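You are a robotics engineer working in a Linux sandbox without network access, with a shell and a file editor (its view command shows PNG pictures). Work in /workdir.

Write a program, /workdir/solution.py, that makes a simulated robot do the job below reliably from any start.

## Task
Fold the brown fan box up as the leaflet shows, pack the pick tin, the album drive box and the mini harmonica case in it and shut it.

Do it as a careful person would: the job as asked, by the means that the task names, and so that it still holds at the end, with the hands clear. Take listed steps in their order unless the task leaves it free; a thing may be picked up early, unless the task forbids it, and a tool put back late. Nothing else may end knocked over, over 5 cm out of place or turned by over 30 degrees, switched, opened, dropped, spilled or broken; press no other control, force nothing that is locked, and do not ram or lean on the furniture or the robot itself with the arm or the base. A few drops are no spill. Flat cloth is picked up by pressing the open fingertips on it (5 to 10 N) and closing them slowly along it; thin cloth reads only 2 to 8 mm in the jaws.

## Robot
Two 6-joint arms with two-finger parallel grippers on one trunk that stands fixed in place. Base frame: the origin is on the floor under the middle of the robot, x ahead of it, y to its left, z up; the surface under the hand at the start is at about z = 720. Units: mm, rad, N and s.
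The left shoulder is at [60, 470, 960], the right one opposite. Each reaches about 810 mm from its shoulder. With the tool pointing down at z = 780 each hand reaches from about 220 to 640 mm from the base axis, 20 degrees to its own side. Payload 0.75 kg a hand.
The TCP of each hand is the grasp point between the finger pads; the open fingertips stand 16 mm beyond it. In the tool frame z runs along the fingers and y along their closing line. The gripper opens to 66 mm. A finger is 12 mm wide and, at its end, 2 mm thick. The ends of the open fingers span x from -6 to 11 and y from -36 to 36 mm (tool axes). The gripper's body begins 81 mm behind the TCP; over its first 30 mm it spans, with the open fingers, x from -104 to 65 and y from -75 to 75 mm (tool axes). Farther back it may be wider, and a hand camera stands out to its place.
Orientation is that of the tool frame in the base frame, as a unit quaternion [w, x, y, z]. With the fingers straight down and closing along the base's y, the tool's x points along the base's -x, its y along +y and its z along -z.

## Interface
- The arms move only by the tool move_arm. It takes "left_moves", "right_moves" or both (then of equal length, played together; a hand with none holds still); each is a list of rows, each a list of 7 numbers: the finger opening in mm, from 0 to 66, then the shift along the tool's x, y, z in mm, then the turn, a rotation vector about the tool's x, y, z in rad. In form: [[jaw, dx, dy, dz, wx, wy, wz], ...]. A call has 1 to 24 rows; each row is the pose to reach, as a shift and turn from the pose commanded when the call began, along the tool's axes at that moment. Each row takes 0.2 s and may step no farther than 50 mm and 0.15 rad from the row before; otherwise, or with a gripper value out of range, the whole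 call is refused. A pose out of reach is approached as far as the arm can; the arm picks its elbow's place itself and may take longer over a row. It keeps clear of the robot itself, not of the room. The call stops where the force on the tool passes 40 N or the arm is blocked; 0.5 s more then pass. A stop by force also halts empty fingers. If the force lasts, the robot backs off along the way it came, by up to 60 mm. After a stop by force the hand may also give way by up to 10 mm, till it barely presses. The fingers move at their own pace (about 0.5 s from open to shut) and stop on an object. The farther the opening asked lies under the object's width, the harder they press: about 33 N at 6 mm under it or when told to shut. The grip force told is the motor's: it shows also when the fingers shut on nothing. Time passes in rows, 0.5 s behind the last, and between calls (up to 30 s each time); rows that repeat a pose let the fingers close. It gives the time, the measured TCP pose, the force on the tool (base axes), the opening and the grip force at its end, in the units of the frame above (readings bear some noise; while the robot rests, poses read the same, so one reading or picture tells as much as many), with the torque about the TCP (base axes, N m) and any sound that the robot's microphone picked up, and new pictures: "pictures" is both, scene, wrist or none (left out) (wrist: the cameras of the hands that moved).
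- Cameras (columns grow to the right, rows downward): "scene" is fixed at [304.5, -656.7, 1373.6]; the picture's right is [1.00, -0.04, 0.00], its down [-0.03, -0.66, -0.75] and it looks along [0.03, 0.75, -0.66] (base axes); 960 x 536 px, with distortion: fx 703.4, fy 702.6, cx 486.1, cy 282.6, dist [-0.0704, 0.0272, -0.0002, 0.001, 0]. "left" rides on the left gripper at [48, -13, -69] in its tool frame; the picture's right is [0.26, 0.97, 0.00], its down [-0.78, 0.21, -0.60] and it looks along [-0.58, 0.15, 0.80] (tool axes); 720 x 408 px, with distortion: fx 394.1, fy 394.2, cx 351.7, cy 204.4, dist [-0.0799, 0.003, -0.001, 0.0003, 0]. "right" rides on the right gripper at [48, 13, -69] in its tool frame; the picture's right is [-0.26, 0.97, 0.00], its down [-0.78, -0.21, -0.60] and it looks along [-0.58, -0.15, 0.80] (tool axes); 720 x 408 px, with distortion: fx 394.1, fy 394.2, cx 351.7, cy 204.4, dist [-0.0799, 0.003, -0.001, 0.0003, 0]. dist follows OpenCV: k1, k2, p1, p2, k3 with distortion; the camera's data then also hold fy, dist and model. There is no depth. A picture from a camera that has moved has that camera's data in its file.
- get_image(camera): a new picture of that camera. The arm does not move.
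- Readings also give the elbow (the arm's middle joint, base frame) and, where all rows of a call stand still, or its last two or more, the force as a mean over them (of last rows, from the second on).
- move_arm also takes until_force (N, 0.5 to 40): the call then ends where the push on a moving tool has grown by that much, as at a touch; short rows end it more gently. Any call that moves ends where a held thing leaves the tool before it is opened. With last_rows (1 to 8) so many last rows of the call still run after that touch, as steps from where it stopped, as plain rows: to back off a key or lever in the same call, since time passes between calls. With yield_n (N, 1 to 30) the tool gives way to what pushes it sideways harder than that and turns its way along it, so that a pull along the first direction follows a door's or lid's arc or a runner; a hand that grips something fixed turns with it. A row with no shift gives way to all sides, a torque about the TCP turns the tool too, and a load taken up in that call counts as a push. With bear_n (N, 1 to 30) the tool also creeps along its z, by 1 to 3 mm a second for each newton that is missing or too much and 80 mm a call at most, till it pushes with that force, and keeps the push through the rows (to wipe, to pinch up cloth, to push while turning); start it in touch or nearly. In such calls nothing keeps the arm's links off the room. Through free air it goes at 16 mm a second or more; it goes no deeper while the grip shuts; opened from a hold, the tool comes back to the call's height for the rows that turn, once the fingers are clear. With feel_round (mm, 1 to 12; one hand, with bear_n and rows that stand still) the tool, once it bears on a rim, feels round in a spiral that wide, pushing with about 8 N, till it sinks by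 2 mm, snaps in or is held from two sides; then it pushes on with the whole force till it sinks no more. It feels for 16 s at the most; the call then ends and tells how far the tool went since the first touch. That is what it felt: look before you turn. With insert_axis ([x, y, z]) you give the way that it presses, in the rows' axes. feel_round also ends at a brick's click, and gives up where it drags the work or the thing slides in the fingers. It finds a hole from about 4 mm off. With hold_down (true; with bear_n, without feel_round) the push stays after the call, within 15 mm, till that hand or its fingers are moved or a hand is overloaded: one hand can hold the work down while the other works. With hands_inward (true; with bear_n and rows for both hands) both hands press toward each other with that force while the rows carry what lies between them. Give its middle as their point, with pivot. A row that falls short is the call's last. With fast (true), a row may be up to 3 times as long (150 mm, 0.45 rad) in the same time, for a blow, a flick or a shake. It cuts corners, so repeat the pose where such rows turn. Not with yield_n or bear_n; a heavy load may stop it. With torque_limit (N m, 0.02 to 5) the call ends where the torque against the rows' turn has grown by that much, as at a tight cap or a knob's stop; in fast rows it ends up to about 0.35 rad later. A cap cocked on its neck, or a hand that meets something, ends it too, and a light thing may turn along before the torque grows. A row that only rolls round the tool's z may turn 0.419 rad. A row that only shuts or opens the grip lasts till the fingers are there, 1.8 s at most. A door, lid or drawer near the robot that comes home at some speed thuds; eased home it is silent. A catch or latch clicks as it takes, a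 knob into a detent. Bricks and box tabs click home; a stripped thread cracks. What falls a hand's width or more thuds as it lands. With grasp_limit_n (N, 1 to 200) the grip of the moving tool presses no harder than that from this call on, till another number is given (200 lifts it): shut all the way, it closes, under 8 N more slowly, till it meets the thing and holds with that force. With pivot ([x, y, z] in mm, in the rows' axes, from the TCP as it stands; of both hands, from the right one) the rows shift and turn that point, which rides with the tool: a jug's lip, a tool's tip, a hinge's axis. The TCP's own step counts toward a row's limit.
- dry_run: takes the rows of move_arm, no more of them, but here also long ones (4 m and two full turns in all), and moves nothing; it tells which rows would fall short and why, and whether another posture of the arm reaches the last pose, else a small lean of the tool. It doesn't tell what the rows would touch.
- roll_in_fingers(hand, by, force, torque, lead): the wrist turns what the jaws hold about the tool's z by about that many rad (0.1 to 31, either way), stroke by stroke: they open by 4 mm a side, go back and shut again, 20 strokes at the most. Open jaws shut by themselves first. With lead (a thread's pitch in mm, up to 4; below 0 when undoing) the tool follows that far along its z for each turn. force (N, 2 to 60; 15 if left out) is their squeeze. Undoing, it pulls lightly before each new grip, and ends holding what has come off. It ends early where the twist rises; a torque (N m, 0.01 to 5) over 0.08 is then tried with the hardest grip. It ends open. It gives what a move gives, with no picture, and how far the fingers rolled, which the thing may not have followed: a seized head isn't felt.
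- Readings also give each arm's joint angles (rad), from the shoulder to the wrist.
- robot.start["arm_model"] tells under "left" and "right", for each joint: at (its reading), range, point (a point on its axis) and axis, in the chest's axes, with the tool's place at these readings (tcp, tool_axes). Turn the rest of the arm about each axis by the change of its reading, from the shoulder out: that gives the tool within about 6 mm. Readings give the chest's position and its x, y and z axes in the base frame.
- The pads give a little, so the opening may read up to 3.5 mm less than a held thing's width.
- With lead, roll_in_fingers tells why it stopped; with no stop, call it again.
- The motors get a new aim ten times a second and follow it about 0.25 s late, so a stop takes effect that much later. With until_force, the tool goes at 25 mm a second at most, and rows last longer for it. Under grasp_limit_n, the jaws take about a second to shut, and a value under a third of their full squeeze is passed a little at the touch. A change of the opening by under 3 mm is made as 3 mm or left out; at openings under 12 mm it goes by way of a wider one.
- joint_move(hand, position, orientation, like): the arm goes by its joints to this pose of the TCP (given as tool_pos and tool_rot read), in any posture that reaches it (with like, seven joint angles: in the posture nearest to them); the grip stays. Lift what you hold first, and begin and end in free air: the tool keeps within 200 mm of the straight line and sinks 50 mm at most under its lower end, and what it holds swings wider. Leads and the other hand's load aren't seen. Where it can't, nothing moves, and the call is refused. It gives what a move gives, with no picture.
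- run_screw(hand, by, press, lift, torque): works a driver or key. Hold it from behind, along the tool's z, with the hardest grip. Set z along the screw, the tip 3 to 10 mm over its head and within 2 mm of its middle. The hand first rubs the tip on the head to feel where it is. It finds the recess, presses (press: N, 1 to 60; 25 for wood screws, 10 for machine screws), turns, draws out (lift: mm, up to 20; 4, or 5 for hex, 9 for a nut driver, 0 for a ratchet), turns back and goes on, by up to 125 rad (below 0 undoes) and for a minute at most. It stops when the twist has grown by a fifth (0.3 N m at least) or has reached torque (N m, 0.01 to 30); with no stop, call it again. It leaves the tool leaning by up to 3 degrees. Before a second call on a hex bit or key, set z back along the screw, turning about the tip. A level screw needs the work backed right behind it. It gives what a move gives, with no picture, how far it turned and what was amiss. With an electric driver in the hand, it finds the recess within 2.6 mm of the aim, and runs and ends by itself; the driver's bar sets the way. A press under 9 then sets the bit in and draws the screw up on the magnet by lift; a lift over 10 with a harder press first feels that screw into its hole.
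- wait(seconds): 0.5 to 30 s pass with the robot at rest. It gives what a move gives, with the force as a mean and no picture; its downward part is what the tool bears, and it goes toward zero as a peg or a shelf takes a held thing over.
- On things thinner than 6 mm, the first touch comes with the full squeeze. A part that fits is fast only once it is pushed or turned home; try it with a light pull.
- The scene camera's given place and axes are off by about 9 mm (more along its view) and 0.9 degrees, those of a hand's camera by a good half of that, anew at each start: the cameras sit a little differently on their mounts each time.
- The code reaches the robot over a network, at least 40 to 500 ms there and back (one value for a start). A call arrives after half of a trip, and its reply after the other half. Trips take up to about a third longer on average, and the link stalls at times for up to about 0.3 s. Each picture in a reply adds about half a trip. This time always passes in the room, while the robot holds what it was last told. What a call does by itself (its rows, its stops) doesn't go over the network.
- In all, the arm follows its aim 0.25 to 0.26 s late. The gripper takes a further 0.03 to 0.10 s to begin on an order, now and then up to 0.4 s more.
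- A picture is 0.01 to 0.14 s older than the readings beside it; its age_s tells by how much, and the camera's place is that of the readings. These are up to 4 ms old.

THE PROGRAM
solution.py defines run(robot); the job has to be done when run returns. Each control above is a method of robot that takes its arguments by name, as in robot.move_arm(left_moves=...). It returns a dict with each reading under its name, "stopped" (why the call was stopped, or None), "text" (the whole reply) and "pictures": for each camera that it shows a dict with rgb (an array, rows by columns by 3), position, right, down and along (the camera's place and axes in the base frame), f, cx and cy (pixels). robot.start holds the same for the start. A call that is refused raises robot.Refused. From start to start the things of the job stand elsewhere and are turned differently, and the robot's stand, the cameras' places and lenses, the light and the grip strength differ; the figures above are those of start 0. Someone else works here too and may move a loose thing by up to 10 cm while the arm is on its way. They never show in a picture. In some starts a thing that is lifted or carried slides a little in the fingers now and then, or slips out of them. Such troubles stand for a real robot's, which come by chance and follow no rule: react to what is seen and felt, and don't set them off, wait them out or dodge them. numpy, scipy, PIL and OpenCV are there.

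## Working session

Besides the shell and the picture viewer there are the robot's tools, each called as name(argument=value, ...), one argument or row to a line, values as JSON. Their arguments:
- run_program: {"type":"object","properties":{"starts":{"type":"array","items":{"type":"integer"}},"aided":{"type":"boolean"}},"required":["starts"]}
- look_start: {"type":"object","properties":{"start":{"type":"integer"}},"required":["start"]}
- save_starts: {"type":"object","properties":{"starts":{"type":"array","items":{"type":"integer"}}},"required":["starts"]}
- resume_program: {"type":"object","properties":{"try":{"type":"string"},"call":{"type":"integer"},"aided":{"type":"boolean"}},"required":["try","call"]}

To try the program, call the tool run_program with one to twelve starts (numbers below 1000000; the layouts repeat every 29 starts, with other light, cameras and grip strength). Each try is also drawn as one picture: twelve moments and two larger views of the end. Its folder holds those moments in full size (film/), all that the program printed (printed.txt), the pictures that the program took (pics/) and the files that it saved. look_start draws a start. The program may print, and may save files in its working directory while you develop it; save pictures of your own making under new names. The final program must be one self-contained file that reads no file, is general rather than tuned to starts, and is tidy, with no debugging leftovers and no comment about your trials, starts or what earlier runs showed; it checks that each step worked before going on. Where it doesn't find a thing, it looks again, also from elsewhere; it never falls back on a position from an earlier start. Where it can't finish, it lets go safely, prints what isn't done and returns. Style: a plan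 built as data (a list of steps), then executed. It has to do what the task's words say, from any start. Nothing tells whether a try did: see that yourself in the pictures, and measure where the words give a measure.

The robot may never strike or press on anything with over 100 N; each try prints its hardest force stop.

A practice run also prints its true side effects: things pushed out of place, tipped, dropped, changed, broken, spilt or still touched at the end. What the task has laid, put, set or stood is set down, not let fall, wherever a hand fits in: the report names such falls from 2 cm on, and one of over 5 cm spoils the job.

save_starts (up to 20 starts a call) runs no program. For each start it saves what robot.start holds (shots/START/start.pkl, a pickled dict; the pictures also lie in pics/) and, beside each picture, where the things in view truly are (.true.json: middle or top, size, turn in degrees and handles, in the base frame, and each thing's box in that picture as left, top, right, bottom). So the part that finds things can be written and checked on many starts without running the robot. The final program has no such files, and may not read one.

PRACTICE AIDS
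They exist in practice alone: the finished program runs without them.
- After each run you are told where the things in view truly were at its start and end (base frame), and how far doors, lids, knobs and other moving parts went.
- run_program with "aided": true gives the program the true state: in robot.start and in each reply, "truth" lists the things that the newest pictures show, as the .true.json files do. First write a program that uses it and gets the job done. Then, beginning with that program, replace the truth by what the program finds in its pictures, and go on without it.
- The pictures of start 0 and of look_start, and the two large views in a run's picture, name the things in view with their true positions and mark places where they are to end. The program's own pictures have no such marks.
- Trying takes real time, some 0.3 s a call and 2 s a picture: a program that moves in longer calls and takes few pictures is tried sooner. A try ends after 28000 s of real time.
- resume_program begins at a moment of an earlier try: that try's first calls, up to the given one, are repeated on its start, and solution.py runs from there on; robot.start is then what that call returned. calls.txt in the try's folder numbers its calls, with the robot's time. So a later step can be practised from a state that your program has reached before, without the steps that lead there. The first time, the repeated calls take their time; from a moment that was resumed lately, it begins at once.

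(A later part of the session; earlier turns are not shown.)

```bash
cd /workdir && cat src/e_job.py
```

```text
# --------------------------------------------------------------- the steps

PARK = vec(0.2, -0.3, 1.9, 0, 1.4, 0.2)
OTHER = {"left": "right", "right": "left"}
INWARD = {"left": -1, "right": 1}       # along the box's y, from a hand's side toward the other's
HOLD = 14.0
EDGE_PUSH = 8.0
DRAG = 3.0
TURNING_SPOTS = [vec(s * x, y, 0) for x, y in ((111, -93), (110, 0), (111, 92), (100, 195), (45, -146)) for s in (1, -1)]
NEAR_SIDE_X, WORK_X = 392.0, 368.0
FRONT_ROOM = 200.0
BODY = np.array([(x, y, -97) for x in (-110, 60) for y in (-75, 75)] + [(0, -36, 0), (0, 36, 0)])


def tool(lean, camera):
    """Tool axes: the hand leans by (x, y) degrees from straight down and has its camera on the given side."""
    z = -vec(*np.tan(np.radians(lean)), 1)
    return aim(z, np.cross(z, camera))


def raised(T, height):
    return pose(p=EZ * height) @ T


def clear_of_shelf(tip):
    """Whether the hand keeps off the shelf on which the arms stand."""
    corners = apply(tip, BODY)
    return bool(np.all((corners[:, 0] > 190) | (corners[:, 2] > 860)))


def wrapped(angle):
    return (angle + np.pi) % (2 * np.pi) - np.pi


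def yaw_of(T):
    return np.arctan2(T[1, 0], T[0, 0])


class Job(Rig):
    def __init__(self, robot):
        super().__init__(robot)
        self.held, self.packed = set(), []

    def way(self, point, axes, jaw=0, push=(0, 0, 0), pace=25.0, press=0.0):
        """A waypoint given in the box frame."""
        B = self.known.box()
        return Way(B @ pose(axes, point), jaw, B[:3, :3] @ np.asarray(push, float), pace, press)

    def local(self, hand):
        """Where the fingertips are in the box frame."""
        return (inverse(self.known.box()) @ self.tip(hand))[:3, 3]

    def within_reach(self, hand, tip):
        """A pose in free air, drawn toward the shoulder as far as the reach asks for."""
        back = unit((shoulder(hand) - tip[:3, 3]) * (1, 1, 0))
        for shift in range(0, 80, 6):
            if self.known.joints(hand, pose(p=back * shift) @ tip, REACH - 3) is not None:
                return pose(p=back * shift) @ tip
        raise Failed(f"the {hand} hand cannot get to {np.round(tip[:3, 3])}")

    def rise(self, hand, height=120.0):
        """Lift a hand clear; one that holds the card goes back along its fingers."""
        at = self.goal(hand)
        way_up = at[:3, 2] / at[2, 2] if hand in self.held else EZ
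        self.held.discard(hand)
        now = at[2, 3] - TABLE
        if now < height - 5:
            stages = [pose(p=way_up * (z - now)) @ at for z in (now + 6, 62, height) if z > now]
            self.move(**{hand: [Way(at)] + [Way(self.within_reach(hand, stage)) for stage in stages]})

    def fly(self, hand, tip, height=120.0):
        """Go to above a pose, over everything."""
        self.rise(hand, min(height, 120))
        self.swing(hand, self.known.joints(hand, self.within_reach(hand, raised(tip, max(0, TABLE + height - tip[2, 3])))))

    def park(self, hand):
        if np.abs(self.arms[hand].q - PARK).max() > 0.05:
            self.rise(hand)
            self.swing(hand, PARK)

    def slant(self, hand, point, axes, least):
        """The least lean at which the hand reaches a point of the box; axes gives the tool's axes for a lean."""
        for lean in range(least, 46, 2):
            if self.known.joints(hand, self.way(point, axes(lean)).tip, REACH - 8) is not None:
                return lean
        raise Failed(f"the {hand} hand cannot reach the box where it lies")

    def hold(self, hand, y, camera=None):
        """Hold the card down at a spot on its middle line with the shut fingers, the hand leaning to its own side."""
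        def axes(lean):
            return tool((0, -INWARD[hand] * lean), EY * INWARD[hand]) if camera is None else tool((40 - 1.5 * lean, -lean), camera)

        if hand in self.held and np.linalg.norm(self.local(hand) - (0, y, 4)) < 14:
            return
        R = axes(self.slant(hand, (0, y, 0), axes, 30))
        self.park(OTHER[hand])
        self.fly(hand, self.way((0, y, 0), R).tip)
        self.move(**{hand: [self.way((0, y, 14), R)] + [self.way((0, y, 4), R, pace=4, press=HOLD * u) for u in (0, 0.6, 1)]})
        self.held.add(hand)

    def work(self, hand, ways, pictures="none", **options):
        """Move a hand while the other, if it holds the card, takes up part of its push."""
        rows = {hand: self.steps(hand, ways)}
        holder = OTHER[hand]
        if holder in self.held:
            rows[holder] = [(self.arms[holder].q, 0, vec(*(-0.7 * push[:2]), 0, HOLD)) for _, _, push in rows[hand]]
        self.play(rows, pictures, **options)

    # ---- looking

    def viewpoint(self, hand, target, distance, lean=(0, 22), camera=None):
        """A pose from which the hand's camera sees target just past the fingertips, or None.
        The lean's y counts toward the hand's own side; it is raised where the reach asks for that."""
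        for more in (0, 8, 16, 24):
            R = tool((lean[0], -INWARD[hand] * (lean[1] + more)), EY * INWARD[hand] if camera is None else camera)
            tip = pose(R, target + R @ unit(self.known.camera_at_tip[hand][:3, 3]) * distance)
            if self.known.joints(hand, tip, REACH - 8) is not None and clear_of_shelf(tip):
                return tip
        return None

    def snap(self, hand, tip=None, cameras="wrist"):
        """Pictures with the jaws open, from a pose or from where the hand is."""
        if tip is not None:
            self.fly(hand, tip, tip[2, 3] - TABLE)
        self.move(cameras, **{hand: [Way(self.goal(hand), 66)]})
        return [Picture(self.reply, camera) for camera in (hand, "scene") if camera in self.reply["pictures"]]

    def look(self, hand, spot, distance=170.0, cameras="wrist"):
        """Find the box again, looking down on a spot of it; from farther and with the other hand if need be."""
        self.known.loosen_box(4, 2)
        for eye, farther in ((hand, 0), (hand, 130), (OTHER[hand], 130)):
            if OTHER[eye] not in self.held or eye != hand:
                self.park(OTHER[eye])
            tip = self.viewpoint(eye, apply(self.known.box(), (*spot, 0)), distance + farther)
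            if tip is None:
                continue
            pictures = self.snap(eye, tip, "both" if farther else cameras)
            if self.known.see(pictures[0]):
                for picture in pictures[1:]:
                    self.known.see(picture)
                return pictures
            if self.known.find(pictures, 135, 40):
                return pictures
        raise Failed("the box is not to be seen")

    def survey(self):
        """Find the blank and the free table round it."""
        pictures = [Picture(self.robot.start, "scene")]
        for hand in HANDS:
            self.swing(hand, PARK)
        for hand, x, y in (("right", 340, -90), ("right", 440, -60), ("left", 340, 250), ("left", 450, 220)):
            if hand == "left":
                self.park("right")
            pictures += self.snap(hand, self.viewpoint(hand, vec(x, y, TABLE), 350))
        self.known.x[:2] = 380, 150
        if not self.known.find(pictures, 225, 180):
            raise Failed("the flat box is not to be seen")
        pictures += self.calibrate("left")
        self.low, self.high, self.ahead = self.known.room(pictures)
        self.flat_y = self.low + FRONT_ROOM
        self.roll_y = min(self.flat_y, max(self.low + 98, 20))
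        self.lid_y = max(self.low + 80, min(self.high - 400, -20))

    def calibrate(self, hand):
        """Look at the flat blank in several postures, to learn how the arm and its camera truly sit."""
        self.park(OTHER[hand])
        inward, pictures = EY * INWARD[hand], []
        ends = sorted((vec(0, 130, 0), vec(0, -105, 0)), key=lambda end: apply(self.known.box(), end) @ inward)
        for end, x, distance, lean, camera in (
                (0, -60, 130, (0, 25), inward), (1, 50, 150, (-15, 30), inward + EX), (0, 70, 110, (10, 18), inward),
                (0, 0, 190, (0, 25), -EX), (1, -40, 150, (12, 12), inward - EX), (0, 70, 130, (-5, 5), -EX)):
            tip = self.viewpoint(hand, apply(self.known.box(), ends[end]) + EX * x, distance, lean, camera)
            if tip is not None:
                pictures += self.snap(hand, tip)
                if not self.known.see(pictures[-1], 45, 10):
                    self.known.find(pictures[-1:], 135, 40)
        for y in (56, 110, 0):
            tip = self.viewpoint(hand, apply(self.known.box(), (0, y, 0)) + inward * 25, 60)
            if tip is not None:
                pictures += self.snap(hand, tip)
                fingers = fit_fingers(pictures)
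                if fingers is not None:
                    self.known.camera_at_tip[hand] = fingers
                    return pictures
        raise Failed(f"the {hand} fingers are not to be seen over the card")

    # ---- bringing the blank into place

    def middle_for(self, yaw, wish):
        """The place nearest to wish at which the middle of the blank, turned by yaw, leaves it free."""
        corners = (np.concatenate(SLABS) - BLANK_MIDDLE) @ rot_z(yaw).T
        low, high = self.low + 8 - corners[:, 1].min(), self.high - 8 - corners[:, 1].max()
        y = np.clip(wish[1], low, high) if low < high else (low + high) / 2
        return vec(min(wish[0], self.ahead - 12 - corners[:, 0].max()), y, TABLE)

    def pressing(self, hand, path):
        """Poses of the shut fingers on the card at these points, as upright as the reach allows; or None."""
        for lean in (10, 18, 26, 34):
            R = tool((-8, -INWARD[hand] * lean), EY * INWARD[hand])
            tips = [pose(R, (*point[:2], TABLE + CARD + 5.5 * sind(lean))) for point in path]
            if all(self.known.joints(hand, tip, REACH - 12) is not None and clear_of_shelf(tip) for tip in tips):
                return tips
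        return None

    def slide(self, **paths):
        """Slide the card under the shut fingers of one hand or both, which go through these poses."""
        ways = {}
        for hand, tips in paths.items():
            pulls = [unit((b - a)[:3, 3] + 1e-6 * EX) * DRAG for a, b in zip(tips, tips[1:])]
            ways[hand] = ([Way(raised(tips[0], 12), 0), Way(tips[0], 0, pace=5), Way(tips[0], 0, press=5)],
                          [Way(tip, 0, pull, 40, 5) for tip, pull in zip(tips, pulls[:1] + pulls)]
                          + [Way(tips[-1], 0, pulls[-1], press=5)] * 2 + [Way(tips[-1], 0, press=5), Way(tips[-1], 0)],
                          [Way(raised(tips[-1], 80), 0)])
        for hand in paths:
            self.fly(hand, ways[hand][0][0].tip, 80)
        for part in range(3):
            self.move(**{hand: ways[hand][part] for hand in paths})

    def shove(self, hand, spot, shift):
        """Slide the card by a spot of it."""
        first = apply(self.known.box(), spot)
        tips = self.pressing(hand, np.linspace(first, first + (*shift, 0), 2 + int(np.linalg.norm(shift) / 10)))
        if tips is None:
            raise Failed(f"the {hand} hand cannot reach the box")
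        self.park(OTHER[hand])
        self.slide(**{hand: tips})
        self.known.x[:2] += shift
        self.known.loosen_box(8, 5)

    def plan_stroke(self, stroke, wish):
        """The blank's poses as it turns by stroke and nears wish, and the best paths of two fingertips on it."""
        yaw, middle = self.known.x[2], apply(self.known.box(), BLANK_MIDDLE)
        goal = self.middle_for(yaw + stroke, wish)
        u = np.linspace(0, 1, 2 + int((abs(stroke) * 150 + np.linalg.norm(goal - middle)) / 11))
        middles = np.array([self.middle_for(yaw + stroke * v, middle + (goal - middle) * v) for v in u])
        middles += np.outer(np.clip(1 - 3 * u, 0, 1), middle - middles[0])
        boxes = [pose(rot_z(yaw + stroke * v), place) @ pose(p=-BLANK_MIDDLE) for v, place in zip(u, middles)]
        paths = [np.array([apply(B, spot) for B in boxes]) for spot in TURNING_SPOTS]
        pairs = [((left - right)[:, 1].min(), i, k) for i, left in enumerate(paths) for k, right in enumerate(paths)]
        tips = {hand: [self.pressing(hand, path) for path in paths] for hand in HANDS}
        for apart, i, k in sorted(pairs, reverse=True):
            if apart > 150 and tips["left"][i] and tips["right"][k]:
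                return boxes[-1], tips["left"][i], tips["right"][k]
        return None

    def place_blank(self):
        """Turn the blank, under two fingertips, till its lid points to the left."""
        wish = vec(NEAR_SIDE_X, self.flat_y + BLANK_MIDDLE[1])
        shift = (self.middle_for(self.known.x[2], wish) - apply(self.known.box(), BLANK_MIDDLE))[:2]
        if np.linalg.norm(shift) > 40:
            self.shove("left", BLANK_MIDDLE, shift)
            self.look("left", BLANK_MIDDLE[:2], 250)
        self.calibrate("right")
        for _ in range(10):
            yaw = wrapped(self.known.x[2])
            off = apply(self.known.box(), BLANK_MIDDLE) - self.middle_for(0, wish)
            if abs(yaw) < np.radians(3) and np.abs(off).max() < 7:
                return
            for most in np.radians((70, 55, 40, 25)):
                plan = self.plan_stroke(np.clip(-yaw, -most, most), wish)
                if plan:
                    break
            else:
                raise Failed("the hands cannot turn the blank where it lies")
            self.park("right")
            self.slide(left=plan[1], right=plan[2])
            self.known.x[:3] = *plan[0][:2, 3], yaw_of(plan[0])
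            self.known.loosen_box(10, 8)
            self.look("left", BLANK_MIDDLE[:2], 250, "both")
        raise Failed("the blank would not turn")

    # ---- folding

    def bring(self, x, y, locked=False):
        """Have the box lie square with its floor's middle at a place."""
        for _ in range(4):
            shift = (x, y) - self.known.x[:2]
            if np.abs(shift).max() < (9 if locked else 14) and abs(wrapped(self.known.x[2])) < np.radians(6 if locked else 180):
                return
            hand = "left" if self.known.x[1] > -20 else "right"
            if locked:
                self.carry(x, y)
            else:
                self.shove(hand, vec(0, 15, 0), shift)
            self.look(hand, (0, 20), 230)
        raise Failed("the box would not slide")

    def ready(self, hand, holder_y, spot, camera=None):
        """Have the other hand hold the card, and know where it lies under this one."""
        if OTHER[hand] not in self.held or abs(self.local(OTHER[hand])[1] - holder_y) > 14:
            self.hold(OTHER[hand], holder_y, camera)
            self.look(hand, spot)

    def check(self, hand, spot, crease, hoped, least, most=180):
        """Look at a crease that has just been worked."""
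        self.known.expect(crease, hoped, 15)
        self.look(hand, spot)
        if not least <= self.known.angle(crease) <= most:
            raise Failed(f"the {crease} stands at {self.known.angle(crease):.0f} degrees")

    def lift_edge(self, hand, crease, hinge, out, width, axes, spring, press=0.0):
< truncated lines 304-320 >
... 9 else 0):
            self.work(hand, [at(width + 4, 7, pace=25), at(width + 4, 0, pace=3), at(width + 4, 0, down=down)])
            self.work(hand, [at(width, 0, -out * EDGE_PUSH * u, down) for u in (0.25, 0.5, 0.7, 0.7)])
            hinge = hinge + out * np.clip((self.local(hand) + across * 33 - hinge) @ out - width, -2, 4)
            self.work(hand, [at(width, 0, -out * EDGE_PUSH * u, down) for u in (0.85, 1, 1)] + [at(width, 0, -out * EDGE_PUSH, 1)]
                      + [arc(a, EDGE_PUSH, min(spring, a / 16)) for a in (2.5, 5, 8, 11, 14, 18, 23, *range(28, first + 1, 6))])
            caught = (self.local(hand) + across * 33 - hinge) @ out > width * cosd(first) - 14
            self.work(hand, [arc(first, 0, 0), arc(first - 15, 0, 0, radius=width + 12, pace=15), at(width + 8, 12, pace=15)])
            if caught:
                break
        self.work(hand, [at(width + 8, 12, pace=25), at(width + 6, 2), *[at(width + 6, 2)] * 2])
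        self.work(hand, [at(width - 2, 2, -out * 5 * u) for u in (0.4, 0.8, 1)]
                  + [arc(a, 5, min(spring, a / 16), 9) for a in (18, 24, 30, 36, 42, 48)]
                  + [arc(48 + 42 * u, 5 * (1 - u), spring, 9 + 3 * u) for u in np.arange(1, 7) / 6])
        if press:
            reach = width - 13
            firm = spring * width / reach
            self.work(hand, [arc(a, 0, firm, -2, reach) for a in range(100, 141, 10)])
            end = -reach * cosd(25), reach * sind(25) + 2
            self.work(hand, [at(*end, -out * 1.5 - EZ * force, pace=8) for force in np.linspace(firm, press, 5)]
                      + [at(*end, -EZ * press)] * 26)
            self.work(hand, [arc(a, 0, 0, 0, reach + (160 - a) * 0.25, 15) for a in (145, 125, 105, 85, 65)])
        self.rise(hand)

    def lift_sideways(self, hand, crease, hinge, width, spring, press):
        s, e = np.sign(hinge[0]), -INWARD[hand]

        def axes(lean):
            return tool((7 * s + 2, lean * e), -EY * e)

        lean = self.slant(hand, hinge + EX * s * (width - 21), axes, 22)
        self.lift_edge(hand, crease, hinge, EX * s, width, axes(lean), spring, press)

    def fold_side(self, mark):
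        s = int(mark + "1")
        self.bring(NEAR_SIDE_X if s < 0 else WORK_X, self.flat_y)
        hand = "left" if self.flat_y > 0 else "right"
        e = -INWARD[hand]
        self.ready(hand, -35 * e, (0, 70 * e))
        self.lift_sideways(hand, "side" + mark, vec(86.5 * s, 12 * e, 0), 48, 3.3, 13)
        self.check(hand, (0, 70 * e), "side" + mark, 93, 86)

    def fold_ear(self, end, mark):
        """Sweep an ear round with the outer finger, whose touching face is kept upright."""
        hand = "left" if end == "back" else "right"
        s, e, crease, upto = int(mark + "1"), -INWARD[hand], f"{end} ear{mark}", 150

        def at(x, y, z, jaw, lean=3, push=(0, 0), pace=10):
            R = tool((lean * s, slant * e), -EY * e)
            across = R[:, 1] * np.sign(R[0, 1] * s)
            return self.way(vec(x * s, y * e, z) - across * jaw / 2, R, jaw, (push[0] * s, push[1] * e, 0), pace)

        def swept(angle, radius=38.0, bend=1.0):
            ahead = -vec(cosd(angle), sind(angle))
            x, y = vec(88, 66) + radius * vec(-sind(angle), cosd(angle)) + (0, 5 * sind(angle))
            return at(x, y, 11, np.interp(angle, (60, 105), (44, 24)), np.interp(angle, (60, 105, 150), (3, -13, -17)), ahead * bend * 1.2)

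        self.bring(WORK_X, self.flat_y)
        self.ready(hand, -35 if end == "back" else 20, (0, 70 * e))
        slant = self.slant(hand, vec(96 * s, 66 * e, 10), lambda lean: tool((3 * s, lean * e), -EY * e), 20)
        ways = [at(128, 72, 62, 60, pace=25), at(128, 72, 11, 60, pace=12), at(118, 92, 11, 56, push=(-0.8, 0.5)), at(104, 102, 11, 50, push=(-1, 0))]
        self.fly(hand, ways[0].tip)
        self.work(hand, ways + [swept(angle) for angle in range(0, 61, 15)])
        self.work(hand, [swept(angle) for angle in range(75, upto + 1, 15)] + [swept(upto)] * 12)
        self.work(hand, [swept(angle, bend=0) for angle in range(upto - 20, 50, -20)])
        if end == "front":
            self.work(hand, [at(55, 92, 62, 44, pace=20), at(104, 44, 62, 56, pace=25), at(104, 44, 35, 56, pace=15),
                             at(86.5, 44, 35, 56, push=(-1.5, 0), pace=6), at(86.5, 44, 35, 56, push=(-1.5, 0))])
            self.work(hand, [at(100, 44, 35, 56)])
        self.rise(hand)
        self.known.expect("side" + mark, self.known.angle("side" + mark), 3)
        self.check(hand, (0, 70 * e), crease, 90, 60)

    def across_front(self, y, z, lean, jaw, finger, push=(0, 0), pace=10.0, down=0.0):
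        """A waypoint for the right hand closing across the front wall; (y, z) is the place of the outer
        (finger -1) or the inner (1) fingertip."""
        middle = vec(0, y, z) - finger * jaw / 2 * vec(0, cosd(lean), sind(lean))
        return self.way(middle, tool((0, -lean), -EX), jaw, (0, *push), pace, down)

    def raise_front(self):
        def at(y, z, lean=8, push=(0, 0), pace=5.0, down=0.0):
            return self.across_front(y + off, z, lean, 66, -1, push, pace, down)

        def arc(angle):
            spoke, ahead = vec(-cosd(angle), sind(angle)), vec(sind(angle), cosd(angle))
            return at(*(vec(-122, 0) + 48 * spoke), 9, ahead * min(4, angle / 9) - spoke * 9, 8)

        off = 0.0
        self.bring(WORK_X, self.flat_y)
        self.ready("right", 20, (0, -70))
        self.fly("right", at(-175, 0).tip)
        self.work("right", [at(-175, 7, pace=25), at(-175, 0, pace=3), at(-175, 0, down=1.5)])
        self.work("right", [at(-170, 0, push=(push, 0), down=1.5) for push in (1.5, 3, 4.5, 4.5)])
        off = np.clip(self.local("right")[1] - 33 + 170, -2.5, 4)
        self.work("right", [at(-170, 0, push=(push, 0), down=down) for push, down in ((6, 1.5), (7.5, 1.5), (9, 1.5), (9, 1.5), (9, 1))] + [arc(a) for a in (2.5, 5, 8, 11, 14, 18, 23, 28, 34, 40, 45, 50, 54, 54, 54)])
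        off = 0.0
        self.work("right", [at(-152, 37), at(-175, 34, 15, pace=15), at(-182, 12, 28, pace=15), at(-176, 2, 28)])
        path = [(2, 92), (8, 88), (16, 83), (25, 76), (35, 68), (47, 60), (60, 53), (75, 46), (84, 42)]
        ways = [at(-69 - r * cosd(a), r * sind(a), 28, (1 + a / 30, 0), 8) for a, r in path]
        self.work("right", ways[:4])
        self.work("right", ways[4:] + ways[-1:] * 5)
        self.work("right", [at(-85, 45, 28, pace=15), at(-125, 60, 28, pace=15), at(-150, 100, 28, pace=25)])
        self.known.expect("top", 12, 8)
        self.known.expect("inner", 3, 5)
        self.check("right", (0, -70), "front", 45, 25)

    def roll_front(self):
        def inner(y, z, lean, jaw, push=(0, 0), pace=8.0):
            return self.across_front(y, z, lean, jaw, 1, push, pace)

        def over(angle):
            spoke, ahead = vec(sind(angle), cosd(angle)), vec(cosd(angle), -sind(angle))
            return inner(*(vec(-69, 49.1) + 36 * spoke - 1.1 * ahead), 28 - angle / 11, 45, 5.3 * ahead)

        def outer(z, lean, jaw, push, pace=5.0):
            return self.across_front(-70 + (48 - z) * min(0, sind(lean)), z, lean, jaw, -1, push, pace)

        self.bring(WORK_X, self.roll_y)
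        self.ready("right", 20, (0, -70))
        self.fly("right", inner(-150, 110, 28, 45).tip)
        self.work("right", [inner(-150, 110, 28, 45, pace=25), inner(-150, 62, 28, 45, pace=20), inner(-125, 66, 28, 45, (1, 0), 12),
                            inner(-98, 80, 28, 45, (2, 0)), inner(-75, 85, 28, 45, (3, 0))])
        self.work("right", [over(a) for a in range(0, 91, 15)], kneading=True)
        self.work("right", [outer(27, 10, 41, (2, -7)), outer(21, 3, 36, (2, -9))], kneading=True)
        self.work("right", [outer(14, -3, 35, (2, -12)), outer(4, -3, 35, (2, -18))] + [outer(4, -3, 35, (2, -18))] * 2, kneading=True)
        self.work("right", [outer(8, -3, 35, (2, 0))] * 2, kneading=True)
        self.work("right", [outer(8, -3, 20, (2, 0))] * 3, kneading=True)
        self.work("right", [self.across_front(-65, 7, -3, 0, 0)] * 4, kneading=True)
        self.work("right", [self.across_front(-65, 6, -3, 0, 0, (-6, -3))], kneading=True)
        self.work("right", [inner(-61, 4, -3, jaw, (-7, -6)) for jaw in (12, 16, 20, 20, 20, 20)], kneading=True)
        self.work("right", [self.across_front(-65, 4, 0, 24, 0), self.across_front(-65, 30, 3, 30, 0),
                            self.across_front(-65, 66, 8, 30, 0, pace=20)])
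        self.arms["right"].find_command(self.reply)
        self.known.expect("front", 90, 2)
        self.known.expect("top", 84, 3)
        self.check("right", (0, -70), "inner", 96, 60)

    def pinch_front(self, z):
        self.park("left")
        self.fly("right", self.across_front(-65, z, 2, 36, 0).tip)
        self.move(right=[self.across_front(-65, height, 2, 32, 0, pace=15) for height in (62, 62, z)])
        self.move(right=[self.across_front(-65, z, 2, 0, 0)] * 3)

    def let_go_front(self, z):
        self.move(right=[self.across_front(-65, z, 2, 30, 0)] * 3)
        self.rise("right")

    def carry(self, x, y):
        """Slide the box by its front wall."""
        self.pinch_front(27)
        self.known.x[:3] = x, y, 0
        self.move(right=[self.across_front(-65, 28, 2, 0, 0)] + [self.across_front(-65, 27, 2, 0, 0)] * 2)
        self.let_go_front(27)

    def crease_wing(self, mark):
        self.bring(WORK_X + 6, self.lid_y, True)
        self.ready("left", 145, (0, 225), -EX)
        self.lift_sideways("left", "wing" + mark, vec(82 * int(mark + "1"), 198, 0), 40.5, 3.5, 10)
        self.check("left", (0, 225), "wing" + mark, 97, 86)

    def crease_flap(self):
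        self.ready("left", 145, (0, 225), -EX)
        self.lift_edge("left", "flap", vec(0, 245.4, 0), EY, 39.6, tool((0, 12), -EX), 4.3)
        self.check("left", (0, 225), "flap", 49, 35)

    def behind_lid(self, point, lean, push=(0, 0), pace=12.0):
        """A waypoint (y, z) for the shut left fingers, the hand leaning back from the lid."""
        return self.way((0, *point), tool((0, lean), -EY), 0, (0, *push), pace)

    def on_lid(self, back, lid, along, lean, push=0.0, pace=12.0):
        """The same for a place on the lid's outside, with the two creases at these angles."""
        spoke, normal = vec(cosd(back + lid), sind(back + lid)), vec(-sind(back + lid), cosd(back + lid))
        hinge = vec(69 + 48 * cosd(back), 1.2 + 48 * sind(back))
        return self.behind_lid(hinge + spoke * along - normal * (1.2 + 5 * abs(normal @ (cosd(lean), -sind(lean)))),
                               lean, normal * push, pace)

    def under_lid(self, corner, slope, push=0.0, pace=12.0):
        """The same with the lid's far edge at corner and the lid at that slope, resting on the fingers."""
        along = vec(cosd(max(slope, 63)), sind(max(slope, 63)))
        normal = vec(-along[1], along[0])
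        return self.behind_lid(corner - along * 30 - normal * 6, 40, vec(-sind(slope), cosd(slope)) * push, pace)

    def raise_back(self):
        def pinch(tilt):
            way = self.across_front(-65, 14, 2, 0, 0, pace=15)
            B = self.known.box()
            way.tip = B @ about(vec(0, -70, 0), EX, tilt) @ inverse(B) @ way.tip
            return way

        def lifted(back, lid, push=1.3):
            corner = vec(69, 1) + 48 * vec(cosd(back), sind(back)) + 128.4 * vec(cosd(back + lid), sind(back + lid))
            return self.under_lid(corner, back + lid, push)

        self.bring(WORK_X + 6, self.lid_y, True)
        self.pinch_front(14)
        self.move(right=[pinch(tilt) for tilt in range(4, 21, 4)])
        self.fly("left", self.under_lid(vec(266, 180), 20).tip)
        self.move(left=[self.under_lid(vec(236, 104), 20, pace=20), self.under_lid(vec(225, 100), 20, pace=6)])
        self.move(right=[pinch(tilt) for tilt in range(16, -1, -4)], left=[lifted(24, 12, 0.6)])
        self.move(left=[lifted(back, 14 + back / 20) for back in range(30, 91, 10)])
        self.move(left=[lifted(90, 30, 1.8)] * 25)
        self.move(left=[lifted(back, 8, 0) for back in (80, 65, 50, 35)] + [self.under_lid(vec(266, 180), 20, pace=20)])
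        self.let_go_front(14)
        self.known.expect("lid", 10, 8)
        self.known.expect("flap", self.known.angle("flap"), 6)
        self.check("right", (0, 0), "back", 42, 25)

    def pack(self, item, width, x):
        """item: its pose, x along its length, the origin under its middle."""
        lean = 12
        ahead = item[:3, 0] * np.sign(item[1, 0])
        R = tool(-ahead[:2] * lean, ahead)
        inside = tool((0, -lean), EY)

        def over(z, jaw, pace=25.0):
            return Way(pose(R, item[:3, 3] + EZ * z), jaw, pace=pace)

        self.fly("right", over(0, 0).tip, 110)
        self.move("wrist", right=[over(60, width + 18), over(60, width + 18)])
        self.move(right=[over(28, width + 18), over(4, width + 18, 8)])
        self.play({"right": self.steps("right", [over(4, 0)] * 7)}, grasp_limit_n=20)
        self.move("wrist", right=[over(12, 0, 6), over(70, 0), self.way((x, 4, 72), inside)])
        self.move(right=[self.way((x, 4, 30), inside, pace=15), self.way((x, 4, 6), inside, pace=6)])
        self.move(right=[self.way((x, 4, 6), inside, width + 5)] * 3)
        self.move("wrist", right=[self.way((x, 2, 30), inside, width + 5, pace=10), self.way((x, -10, 110), inside, width + 5)])

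    def before_flap(self, point, push=(0, 0), pace=8.0):
        return self.way((0, *point), tool((0, -40), -EX), 0, (0, *push), pace)

    def shut(self):
        self.fly("right", self.before_flap((-90, 36)).tip)
        self.move(right=[self.before_flap((-90, 38), pace=25), self.before_flap((-73, 38))])
        self.fly("left", self.behind_lid((250, 140), 50).tip)
        self.move(left=[self.on_lid(42, 3, 112, 55, 0, 25)] + [self.on_lid(a, 10, 115 - (a - 50) / 3, 55 - (a - 50) / 4, 1.3) for a in (55, 65, 75, 85)])
        self.move(left=[self.on_lid(90, lid, 100 - (lid - 15), 45, 2) for lid in (15, 25, 35, 42)])
        self.move("wrist", left=[self.on_lid(90, lid, 73 + (lid - 42) / 3, 42, 2.5, 8) for lid in (48, 54, 60, 64, 64)])
        self.move("wrist", right=[self.before_flap((-100, 55), pace=15), self.before_flap((-98, 82), pace=15), self.before_flap((-86, 82))])
        self.move(right=[self.before_flap(p, (f, 0), 5) for p, f in (((-81, 76), 1), ((-75, 69), 2))])
        self.move("wrist", right=[self.before_flap(p, (f, 0), 5) for p, f in (((-66, 62), 3), ((-54, 58), 4), ((-54, 58), 4))])
        self.move("wrist", left=[self.on_lid(90, lid, 81, 42, 4, 4) for lid in (68, 72, 76, 79, 79)])
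        self.move(right=[self.before_flap((-64, 60)), self.before_flap((-100, 80), pace=20), self.before_flap((-140, 120), pace=25)])
        self.move(left=[self.on_lid(90, lid, 81, 42, f, 4) for lid, f in ((84, 5), (90, 7), (90, 10), (90, 10), (90, 10))])
        self.move(left=[self.on_lid(90, 90, 81, 42), self.behind_lid((0, 120), 42, pace=25)])
```

```bash
cd /workdir && cat dev/mk.py dev/dbg.py dev/k2.py dev/core.py dev/lg.py dev/mont.py
```

```text
#!/usr/bin/env python3
# mk.py experiment.py [calNN.pkl | RUN step [as_step]]
import sys,glob,pickle,zlib,base64,py_compile
a=sys.argv[1:]; st={}
if len(a)==2: st={'cal':pickle.load(open('/workdir/dev/'+a[1],'rb'))}
elif len(a)>2:
    d=glob.glob(f'/workdir/runs/{a[1]}*')[0]; st=pickle.loads(pickle.load(open(d+'/states.pkl','rb'))[a[2]])
    if len(a)>3: st['step']=a[3]
    print('resume',d.split('/')[-1],'call',st['n'])
s=''.join(open(f).read() for f in sorted(glob.glob('/workdir/src/[a-y]_*.py')))+open('/workdir/dev/dbg.py').read()
s+="STATE='%s'\n"%base64.b64encode(zlib.compress(pickle.dumps(st))).decode()+open('/workdir/dev/'+a[0]).read()
open('/workdir/solution.py','w').write(s); py_compile.compile('/workdir/solution.py',doraise=True)


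import pickle,base64,zlib,traceback
np.set_printoptions(precision=1,suppress=True,linewidth=200)
NAMES={'right side':'side+','left side':'side-','front wall':'front','wall top':'top','inner wall':'inner','back wall':'back','lid':'lid','lid flap':'flap','right lid wing':'wing+','left lid wing':'wing-','right front ear':'front ear+','left front ear':'front ear-','right back ear':'back ear+','left back ear':'back ear-'}
SHORT={n:n.replace('front ear','fe').replace('back ear','be').replace('side','s').replace('wing','w') for n in NAMES.values()}
def truth(r):
    T={}
    for x in r.get('truth') or []: T.setdefault(x['name'].replace('brown fan box ',''),x)
    return T
def angles(r): return {NAMES[k]:v['now'] for k,v in truth(r).items() if k in NAMES}
def true_box(r):
    T=truth(r); a=[];b=[]
    for k,p,key in (('brown fan box',(0,0),'centre'),('right side',(86.5,0),'pivot'),('left side',(-86.5,0),'pivot'),('front wall',(0,-69),'pivot'),('back wall',(0,69),'pivot')):
        if k in T: a.append(p); b.append(T[k][key][:2])
    if len(a)<2: return None
    a=np.array(a)@[1,1j]; b=np.array(b)@[1,1j]; w=np.sum((b-b.mean())*np.conj(a-a.mean())); w/=abs(w); c=b.mean()-w*a.mean()
    return pose(rot_z(np.angle(w)),[c.real,c.imag,TABLE])
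class Tap:
    """Counts calls, prints what truly happened, keeps a log."""
    def __init__(s,robot,n=0): s.r=robot; s.start=robot.start; s.Refused=robot.Refused; s.n=n; s.job=None; s.log=[]; s.seen={}; s.quiet=False
    def __getattr__(s,name):
        def f(**k):
            r=getattr(s.r,name)(**k)
            if name=='dry_run': return r
            s.n+=1; g=s.job; hs=[h for h in HANDS if h+'_moves' in k or k.get('hand')==h]
            s.log.append(dict(n=s.n,name=name,hs=hs,r={a:b for a,b in r.items() if a!='pictures'},arms={h:dict(a.__dict__) for h,a in g.arms.items()},known=(g.known.x.copy(),g.known.camera_at_tip)))
            an=angles(r); ch=' '.join(f'{SHORT[n]}={v:.0f}' for n,v in an.items() if abs(v-s.seen.get(n,0))>1.2); s.seen.update({n:v for n,v in an.items() if abs(v-s.seen.get(n,0))>1.2})
            B=inverse(g.known.box()); out=''
            for h in hs:
                if h in getattr(g,'held',{}) and len(hs)>1: continue
                a=B@g.known.tip(h,read_joints(r,h)); b=B@g.goal(h); out+=f" {h[0]} {a[:3,3].round().astype(int)} e{(a-b)[:3,3].round().astype(int)} F{np.round(B[:3,:3]@r[h+'_ft_force']).astype(int)} w{r[h+'_width']:.0f}"
            TB=true_box(r); d=''
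            if TB is not None:
                D=B@TB; t=truth(r).get('brown fan box',{}).get('tilt',0)
                if np.abs(D[:2,3]).max()>9 or abs(yaw_of(D))>0.03 or t: d=f' box{D[:2,3].round().astype(int)} {np.degrees(yaw_of(D)):.0f}'+(f' tilt {t}' if t else '')
            extra=[l for l in r.get('text','').split('\n') if any(w in l for w in('sound','hear','click','short','clear of','thud'))]
            if (name=='move_arm' and not s.quiet) or ch or extra or r.get('stopped'): print(f'{s.n}{out} | {ch}{d}',*extra,r.get('stopped') or '')
            return r
        return f
def dev(robot,plan,cls=None):
    """plan: list of (name, function(job))."""
    st=pickle.loads(zlib.decompress(base64.b64decode(STATE)))
    tap=Tap(robot,st.get('n',0)); g=(cls or Job)(tap); tap.job=g; first=0
    if 'cal' in st:
        g.known.x,g.known.spread,g.known.camera_at_tip=st['cal']; tap.G=g.known.box()@inverse(true_box(robot.start))
    elif 'known' in st:
        g.known.__dict__.update(st['known']); g.__dict__.update(st['job']); tap.G=st['G']; tap.seen=st['seen']
        for h in HANDS: g.arms[h].__dict__.update(st['arms'][h])
        first=[p[0] for p in plan].index(st['step'])
    else: tap.G=np.eye(4)
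    states={}; spy(g); tap.quiet=True
    def snap(name): states[name]=pickle.dumps(dict(n=tap.n,step=name,known=g.known.__dict__,arms={h:a.__dict__ for h,a in g.arms.items()},G=tap.G,seen=tap.seen,job={k:v for k,v in g.__dict__.items() if k not in('robot','reply','known','arms')}))
    try:
        for name,f in plan[first:]:
            snap(name); print('==',name,'@',tap.n); f(g)
        snap('end'); print('== end @',tap.n)
    except Exception: print(traceback.format_exc()[-700:])
    print({SHORT[n]:round(v) for n,v in tap.seen.items()})
    pickle.dump(states,open('states.pkl','wb')); pickle.dump(KEPT,open('kept.pkl','wb')); pickle.dump(tap.log,open('log.pkl','wb'))
KEPT=[]
def spy(g):
    """Print how each picture fits."""
    if hasattr(Estimate,"spied"): return
    see=Estimate.see; Estimate.spied=True
    def f(K,p,*a):
        KEPT.append(dict(x=K.x.copy(),spread=K.spread.copy(),tips=dict(K.camera_at_tip),pic={k:v for k,v in vars(p).items() if k not in('smooth','signs')},truth=g.reply.get('truth'),n=g.robot.n))
        K.note=p.camera[0]+'-'; ok=see(K,p,*a); TB=true_box(g.reply); d=''
        if ok and TB is not None:
            D=inverse(TB)@K.box(); d=f' off{D[:2,3]} {np.degrees(yaw_of(D)):.1f}'
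        if ok:
            an=angles(g.reply); d+=''.join(f' {SHORT[n]}={K.angle(n):.0f}({an[n]:.0f})' for n in an if abs(K.angle(n)-an[n])>2.5)
        print('   see',K.note,'' if ok else 'NO',d); return ok
    Estimate.see=f
def cheat(g,picture=False):
    if picture or true_box(g.reply) is None: g.reply=g.robot.get_image(camera='scene')
    B=g.robot.G@true_box(g.reply); g.known.x[:3]=B[0,3],B[1,3],yaw_of(B)
    if picture: print('   box',B[:2,3],round(np.degrees(yaw_of(B)),1))
STEPS=[('survey',lambda g:(g.survey(),print('room',g.low,g.high,g.ahead))),('place',Job.place_blank),
 ('s-',lambda g:g.fold_side('-')),('s+',lambda g:g.fold_side('+')),
 ('be-',lambda g:g.fold_ear('back','-')),('be+',lambda g:g.fold_ear('back','+')),
 ('fe-',lambda g:g.fold_ear('front','-')),('fe+',lambda g:g.fold_ear('front','+')),
 ('front',Job.raise_front),('roll',Job.roll_front),('w+',lambda g:g.crease_wing('+')),('w-',lambda g:g.crease_wing('-')),
 ('flap',Job.crease_flap),('back',Job.raise_back)]
def run(robot): dev(robot,STEPS)
import glob,pickle,sys,time,json
exec(''.join(open(f).read() for f in sorted(glob.glob('/workdir/src/[a-y]_*.py'))))
exec(open('/workdir/dev/dbg.py').read())
np.set_printoptions(precision=2,suppress=True,linewidth=200)
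from core import *
import pickle
run=sys.argv[1]; a=int(sys.argv[2]); b=int(sys.argv[3]) if len(sys.argv)>3 else 9999
for l in pickle.load(open(glob.glob(f'/workdir/runs/{run}*/log.pkl')[0],'rb')):
    if not a<=l['n']<=b: continue
    K=Estimate(); K.x,K.camera_at_tip=l['known']; r=l['r']; s=f"{l['n']} {l['name'][:5]} t{r['time']:.0f}"
    for h in l['hs']:
        p=K.tip(h,read_joints(r,h))[:3,3]; g=K.tip(h,l['arms'][h]['q'])[:3,3]
        s+=f" | {h[0]} {(p-EZ*720).round().astype(int)} e{(p-g).round().astype(int)} F{np.round(r[h+'_ft_force']).astype(int)} w{r[h+'_width']:.0f}"
    B=true_box(r)
    if B is not None: s+=f" box {B[:2,3].round()} {np.degrees(yaw_of(B)):.0f}"
    print(s,(r.get('stopped') or '')[:60])
import sys,cv2,numpy as np,glob
def mont(files,out,cols=2,w=720):
    ims=[]
    for f in files:
        im=cv2.imread(f); im=cv2.resize(im,(w,int(w*408/720)),interpolation=cv2.INTER_AREA if im.shape[1]>w else cv2.INTER_CUBIC)
        cv2.putText(im,f.split('/')[-1][:-4],(5,18),0,0.55,(0,255,255),2); ims.append(im)
    while len(ims)%cols: ims.append(ims[0]*0)
    cv2.imwrite(out,np.vstack([np.hstack(ims[i:i+cols]) for i in range(0,len(ims),cols)]))
if __name__=='__main__':
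    mont(sys.argv[3:],'/tmp/m.png',int(sys.argv[1]),int(sys.argv[2]))
```

```bash
cd /workdir && sed -n 300,325p src/e_job.py; grep -n "def lift_edge" -A48 runs/040_start17/solution.py | sed -n 1,70p
```

```text
        if not least <= self.known.angle(crease) <= most:
            raise Failed(f"the {crease} stands at {self.known.angle(crease):.0f} degrees")

    def lift_edge(self, hand, crease, hinge, out, width, axes, spring, press=0.0):
        """Turn a flat panel up by pressing the outer finger's pad against its edge; once it stands off
        the table, get the finger lower behind it and fold it over. spring is the crease's resistance at the edge."""
        across, first = axes[:, 1] * np.sign(axes[:, 1] @ out), 46
        corner = 5 * abs(axes[2, 0])
        inward = unit((self.known.box()[:3, 3] - shoulder(hand))[:2]) @ (self.known.box()[:3, :3] @ out)[:2]
        down = 4.5 + 2.5 * inward

        def at(x, z, push=(0, 0, 0), down=0.0, pace=5.0):
            return self.way(hinge + out * x + EZ * (z + corner) - across * 33, axes, 66, push, pace, down)

        def arc(angle, push, bend, below=0.0, radius=width, pace=8.0):
            spoke = out * cosd(angle) + EZ * sind(angle)
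            ahead = EZ * cosd(angle) - out * sind(angle)
            return at(radius * cosd(angle), radius * sind(angle) - below, ahead * bend - spoke * push, pace=pace)

        self.fly(hand, at(width + 4, 0).tip)
        for _ in range(4 if self.known.angle(crease) < 9 else 0):
            self.work(hand, [at(width + 4, 7, pace=25), at(width + 4, 0, pace=3), at(width + 4, 0, down=down)])
            self.work(hand, [at(width, 0, -out * EDGE_PUSH * u, down) for u in (0.25, 0.5, 0.7, 0.7)])
            hinge = hinge + out * np.clip((self.local(hand) + across * 33 - hinge) @ out - width, -2, 4)
            self.work(hand, [at(width, 0, -out * EDGE_PUSH * u, down) for u in (0.85, 1, 1)] + [at(width, 0, -out * EDGE_PUSH, 1)]
                      + [arc(a, EDGE_PUSH, min(spring, a / 16)) for a in (2.5, 5, 8, 11, 14, 18, 23, *range(28, first + 1, 6))])
645:    def lift_edge(self, hand, hinge, out, width, axes, spring, first=45, upto=90, press=0.0):
646-        """Turn a flat panel up by pressing the outer finger's pad against its edge; once it stands off
647-        the table, get the finger lower behind it and fold it over. spring is the crease's resistance at the edge."""
648-        across = axes[:, 1] * np.sign(axes[:, 1] @ out)
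649-        corner = 5 * abs(axes[2, 0])
650-        inward = unit((self.known.box()[:3, 3] - shoulder(hand))[:2]) @ (self.known.box()[:3, :3] @ out)[:2]
651-        down = 4.5 + 2.5 * inward
652-
653-        def at(x, z, push=(0, 0, 0), down=0.0, pace=5.0):
654-            return self.way(hinge + out * x + EZ * (z + corner) - across * 33, axes, 66, push, pace, down)
655-
656-        def arc(angle, push, bend, below=0.0, radius=width, pace=8.0):
657-            spoke = out * cosd(angle) + EZ * sind(angle)
658-            ahead = EZ * cosd(angle) - out * sind(angle)
659-            return at(radius * cosd(angle), radius * sind(angle) - below, ahead * bend - spoke * push, pace=pace)
660-
661-        self.fly(hand, at(width + 4, 0).tip)
662-        for _ in range(4):
663-            self.work(hand, [at(width + 4, 7, pace=25), at(width + 4, 0, pace=3), at(width + 4, 0, down=down)])
664-            self.work(hand, [at(width, 0, -out * EDGE_PUSH * u, down) for u in (0.3, 0.6, 1, 1)])
665-            self.work(hand, [at(width, 0, -out * EDGE_PUSH, 1)]
666-                      + [arc(a, EDGE_PUSH, min(spring, a / 16)) for a in (2.5, 5, 8, 11, 14, 18, 23, *range(28, first + 1, 6))])
667-            caught = (self.local(hand) + across * 33 - hinge) @ out > width * cosd(first) - 14
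668-            self.work(hand, [arc(first, 0, 0), arc(first - 15, 0, 0, radius=width + 12, pace=15), at(width + 8, 12, pace=15)])
669-            if caught:
670-                break
671-        self.work(hand, [at(width + 6, 2)])
672-        self.work(hand, [at(width - 2, 2, -out * 5 * u) for u in (0.4, 0.8, 1)]
673-                  + [arc(a, 5, min(spring, a / 16), 9) for a in (18, 24, 30, 36, 42, 48)]
674-                  + [arc(48 + 42 * u, 5 * (1 - u), spring, 9 + 3 * u) for u in np.arange(1, 7) / 6])
675-        if upto > 90:
676-            self.work(hand, [arc(a, 0, spring * 1.2, -2, width - 11) for a in range(100, 141, 10)])
677-            for _ in range(8):
678-                spoke = self.local(hand) + across * 33 - hinge - EZ * (corner + 3)
679-                reached = np.degrees(np.arctan2(spoke[2], spoke @ out))
680-                self.work(hand, [arc(min(upto, reached + 6), 0, press, -3, width - 9)] * 3)
681-            self.work(hand, [arc(a, 0, 0, 0, width - 10 + (upto - a) * 0.25, 15) for a in np.arange(upto - 20, 60, -20)])
682-            self.rise(hand)
683-
684-    def raise_side(self, s, hand="left"):
685-        e = -INWARD[hand]
686-        self.lift_edge(hand, vec(86.5 * s, 12 * e, 0), EX * s, 48, tool((7 * s + 2, 22 * e), -EY * e), 3.3, 46, 164, 12)
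687-
688-    def turn_ear(self, end, s, upto=120):
689-        """Sweep an ear round with the outer finger, whose touching face is kept upright."""
690-        hand = "left" if end == "back" else "right"
691-        e = -INWARD[hand]
692-
693-        def at(x, y, z, jaw, lean=3, push=(0, 0), pace=10):
```

```bash
cd /workdir && cat runs/057_start0/printed.txt | cut -c1-220
```

```text
== survey @ 0
   see s214/0/2   off[-0.6  4.3] 0.4
   see r86/0/1   off[-1.6  3.3] 0.3
   see r113/3/1   off[-5.3  0.1] 0.1
   see l178/0/2   off[-4.1  0.6] 0.3
   see l174/15/1   off[-2.5  0.5] 0.3
   see l120/0/1   off[-1.9  0.7] 0.2
   see l115/6/4   off[-4.   2.5] 0.2
   see l90/0/5   off[0.  3.9] 0.4
   see l131/0/5   off[3.3 5.4] 0.6
   see l64/0/2   off[4.8 3.5] 0.6
   see l92/0/0   off[4.8 3.5] 0.6
room -147.0 411.0 606.0
== place @ 26
   see l204/0/2   off[5.1 5.2] 0.4
   see r130/0/1   off[4.7 4.3] 0.3
   see r144/1/11   off[5.  5.2] 0.1
   see r212/0/5   off[4.5 5.9] 0.3
   see r113/0/3   off[4.3 6.2] 0.3
   see l160/1/3   off[-2.1  8.9] 0.4
   see s145/0/4   off[-0.9  6.4] 0.4
   see l220/0/3   off[-5.8  3.6] 0.0
   see s191/0/2   off[-6.1  2. ] 0.1
   see l251/0/3   off[-5.6  1.2] 0.4
   see s203/0/2   off[-6.2 -0.2] 0.4
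   see l251/0/1   off[-6.   0.4] 0.3
   see s215/0/1   off[-6.2 -0.9] 0.3
== s- @ 90
   see l158/0/0   off[-5.4 -0.1] 0.3
99 l [-91  16  34] e[-2  4 -5] F[-16   5   1] w66 | s-=37 
100 l [-112   14   14] e[ 0  2 -2] F[ 1 -1  3] w66 | s-=15 
102 l [-51  13  42] e[5 1 1] F[-8  4  3] w66 | s-=94 box[6 0] -2 
103 l [-26  13  30] e[3 1 1] F[-9  5 12] w66 | s-=139 fe-=-6 be-=-6 box[6 0] -2 
104 l [-32  13  19] e[-8  1 -2] F[ 0  0 18] w66 | s-=147 be-=-29 fe-=-29 box[7 0] -2 
106 l [-81  14  59] e[0 2 1] F[ 5 -5 -5] w66 | s-=86 be-=-14 fe-=-14 box[7 0] -2 
   see l152/2/1   off[-5.8 -0.5] 0.4 fe-=-0(-14) be-=0(-14)
== s+ @ 109
   see l183/22/3   off[-6.  -0.9] 0.6 be-=0(-14) fe-=-0(-14)
   see l147/2/1   off[-5.5 -1.1] 0.4 fe-=-0(-14) be-=0(-14)
127 l [84 18 43] e[-3  6  1] F[16 -2  2] w66 | s+=48 
128 l [109  12  21] e[-1  0  2] F[-8  5  3] w66 | s+=20 
130 l [47 11 41] e[-7 -1 -2] F[12 -8 -5] w66 | s+=100 
131 l [24 11 35] e[-3 -1  3] F[10 -6  3] w66 | s+=136 fe+=-2 be+=-2 
132 l [23 10 26] e[ 2 -2  2] F[-2 -1 16] w66 | s+=147 be+=-28 fe+=-28 
133 l [23 10 25] e[ 1 -2  1] F[ 0 -1 16] w66 | be+=-31 fe+=-31 
134 l [79 13 60] e[0 1 0] F[-8  5  2] w66 | s+=86 be+=-14 fe+=-14 
   see l147/45/3 NO 
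   see l147/44/2   off[-4.8 -0.5] 0.3 s+=115(86) fe-=-0(-14) fe+=-0(-14) be-=0(-14) be+=0(-14)
== be- @ 137
139 l [-34  88  11] e[-1 -1 -1] F[-5  4  2] w44 | be-=64 
140 l [-58  35   8] e[0 0 0] F[-2  4  4] w24 | be-=153 s-=80 
141 l [-33  84  11] e[-1  0  0] F[ 5 -4 -5] w40 | be-=84 
   see l150/36/3   off[-6.4 -0.3] 0.4 s+=115(86) fe-=-0(-14) fe+=-0(-14) be-=90(84) be+=0(-14)
== be+ @ 144
146 l [33 89 12] e[ 0 -1  0] F[ 6 -3 -5] w44 | be+=63 s+=88 
147 l [62 38  9] e[5 2 1] F[-4  6  6] w24 | be+=156 s+=78 
148 l [33 83 11] e[ 0 -1  0] F[-5  3  3] w40 | be+=87 
   see l150/38/0   off[-5.9  0.3] 0.5 s+=115(78) fe-=-0(-14) fe+=-0(-14) be-=90(84) be+=90(87)
== fe- @ 151
   see r87/53/4 NO 
   see r44/128/1 NO 
   see r109/89/4 NO 
   see r107/89/4 NO 
   see s256/119/2 NO 
   see l182/121/10 NO 
   see l181/121/9 NO 
   see s130/13/1   off[-6.5 -2.1] 0.3 s+=115(78) fe+=-0(-14) be+=90(87) fe-=-0(-14) be-=91(84)
165 r [-30 -88  13] e[3 1 1] F[-4 -6  3] w44 | fe-=-10 box[36 12] 7 
167 r [-34 -84   9] e[-1  0 -2] F[ 6  6 -4] w40 | s-=82 box[40 14] 8 
168 r [-60 -35  49] e[-2  9 12] F[-7 -5 14] w55 | s-=92 box[50 23] 9 
169 r [-72 -38  48] e[ 1  6 12] F[3 6 3] w56 | s-=78 box[50 23] 9 
170 r [-73 -44 119] e[-1  0 -1] F[ 1  1 -4] w56 | s-=74 box[50 22] 9 
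   see r12/117/27 NO 
   see r12/127/1 NO 
   see r21/193/42 NO 
   see r88/73/4 NO 
   see s294/104/5 NO 
   see l56/244/52 NO 
   see l165/113/7 NO 
   see s102/77/1 NO 
cent call last):
  File "solution.py", line 1300, in dev
    snap(name); print('==',name,'@',tap.n); f(g)
                                            ~^^^
  File "solution.py", line 1327, in <lambda>
    ('fe-',lambda g:g.fold_ear('front','-')),('fe+',lambda g:g.fold_ear('front','+')),
                    ~~~~~~~~~~^^^^^^^^^^^^^
  File "solution.py", line 1073, in fold_ear
    self.check(hand, (0, 70 * e), crease, 90, 60)
    ~~~~~~~~~~^^^^^^^^^^^^^^^^^^^^^^^^^^^^^^^^^^^
  File "solution.py", line 981, in check
    self.look(hand, spot)
    ~~~~~~~~~^^^^^^^^^^^^
  File "solution.py", line 828, in look
    raise Failed("the box is not to be seen")
<run_path>.Failed: the box is not to be seen

{'s-': 74, 'fe-': -10, 'be-': 84, 's+': 78, 'fe+': -14, 'be+': 87}
```

```bash
cd /workdir/dev && python lg.py 057 151 171; ls ../runs/057_start0/pics | tail -30 | tr '\n' ' '; ls ../runs/057_start0/film | tr '\n' ' '
```

```text
151 move_ t311 | l [385 104 170] e[-1 -1  1] F[ 1 -1 -4] w66 box [383.  53.] 1 
152 move_ t314 | r [379 -51 119] e[ 1  0 -1] F[ 4  4 -4] w0 box [384.  53.] 1 
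153 joint t316 | r [ 345 -416  320] e[0 1 2] F[6 2 2] w0 box [384.  53.] 1 
154 joint t318 | l [376  74 118] e[-1  1 -2] F[1 0 2] w66 box [384.  53.] 1 
155 move_ t320 | l [376  72   5] e[-1 -1  1] F[-2  2 22] w0 box [384.  53.] 1 
156 joint t323 | r [392  -3 168] e[-1  1 -1] F[-6 -6  0] w0 box [384.  53.] 1 
157 move_ t324 | r [393  -1 169] e[0 2 0] F[-5 -6  0] w66 box [384.  53.] 1 
158 joint t326 | r [402   7 297] e[-1  0 -1] F[-10  -9  -4] w66 box [384.  53.] 1 
159 move_ t327 | r [403   7 298] e[-1  0  0] F[-8 -9 -4] w66 box [384.  53.] 1 
160 joint t330 | r [ 346 -416  320] e[1 0 3] F[6 2 1] w66 box [384.  53.] 1 
161 move_ t332 | l [376 138 121] e[ 0 -2  1] F[ 5 -4 -4] w0 box [384.  53.] 1 
162 joint t334 | l [397  -6 299] e[0 0 0] F[-7  7 -3] w0 box [384.  53.] 1 
163 move_ t336 | l [398  -6 299] e[1 0 0] F[-2  4  0] w66 box [384.  53.] 1 
164 joint t339 | r [281 -23 120] e[0 0 0] F[-2 -4  1] w66 box [384.  53.] 1 
165 move_ t344 | r [349 -38  13] e[3 2 1] F[-4 -6  3] w44 box [413.  63.] 8 
166 move_ t349 | r [315  17   9] e[-6  3  1] F[-5 -7  3] w24 box [411.  70.] 6 
167 move_ t351 | r [346 -34   9] e[-1  0 -2] F[ 6  6 -4] w40 box [418.  65.] 9 
168 move_ t354 | r [318  15  49] e[-2  9 12] F[-7 -5 14] w55 box [427.  75.] 10 
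169 move_ t355 | r [307  12  48] e[ 0  6 12] F[3 6 3] w56 box [427.  75.] 10 
170 move_ t357 | r [305   6 119] e[-1  0 -1] F[ 1  1 -4] w56 box [427.  74.] 10 
171 joint t360 | l [339 408 318] e[-1  0  1] F[ 5 -1  1] w66 box [427.  74.] 10 
147_left.json 147_left.png 153_left.json 153_left.png 169_left.json 169_left.png 177_left.json 177_left.png 185_left.json 185_left.png 192_right.json 192_right.png 194_right.json 194_right.png 194_scene.json 194_scene.png 198_left.json 198_left.png 198_scene.json 198_scene.png 209_right.json 209_right.png 211_right.json 211_right.png 211_scene.json 211_scene.png 214_left.json 214_left.png 214_scene.json 214_scene.png 00_0s.png 01_23s.png 02_46s.png 03_69s.png 04_95s.png 05_119s.png 06_149s.png 07_178s.png 08_227s.png 09_287s.png 10_336s.png 11_372s.png 
```

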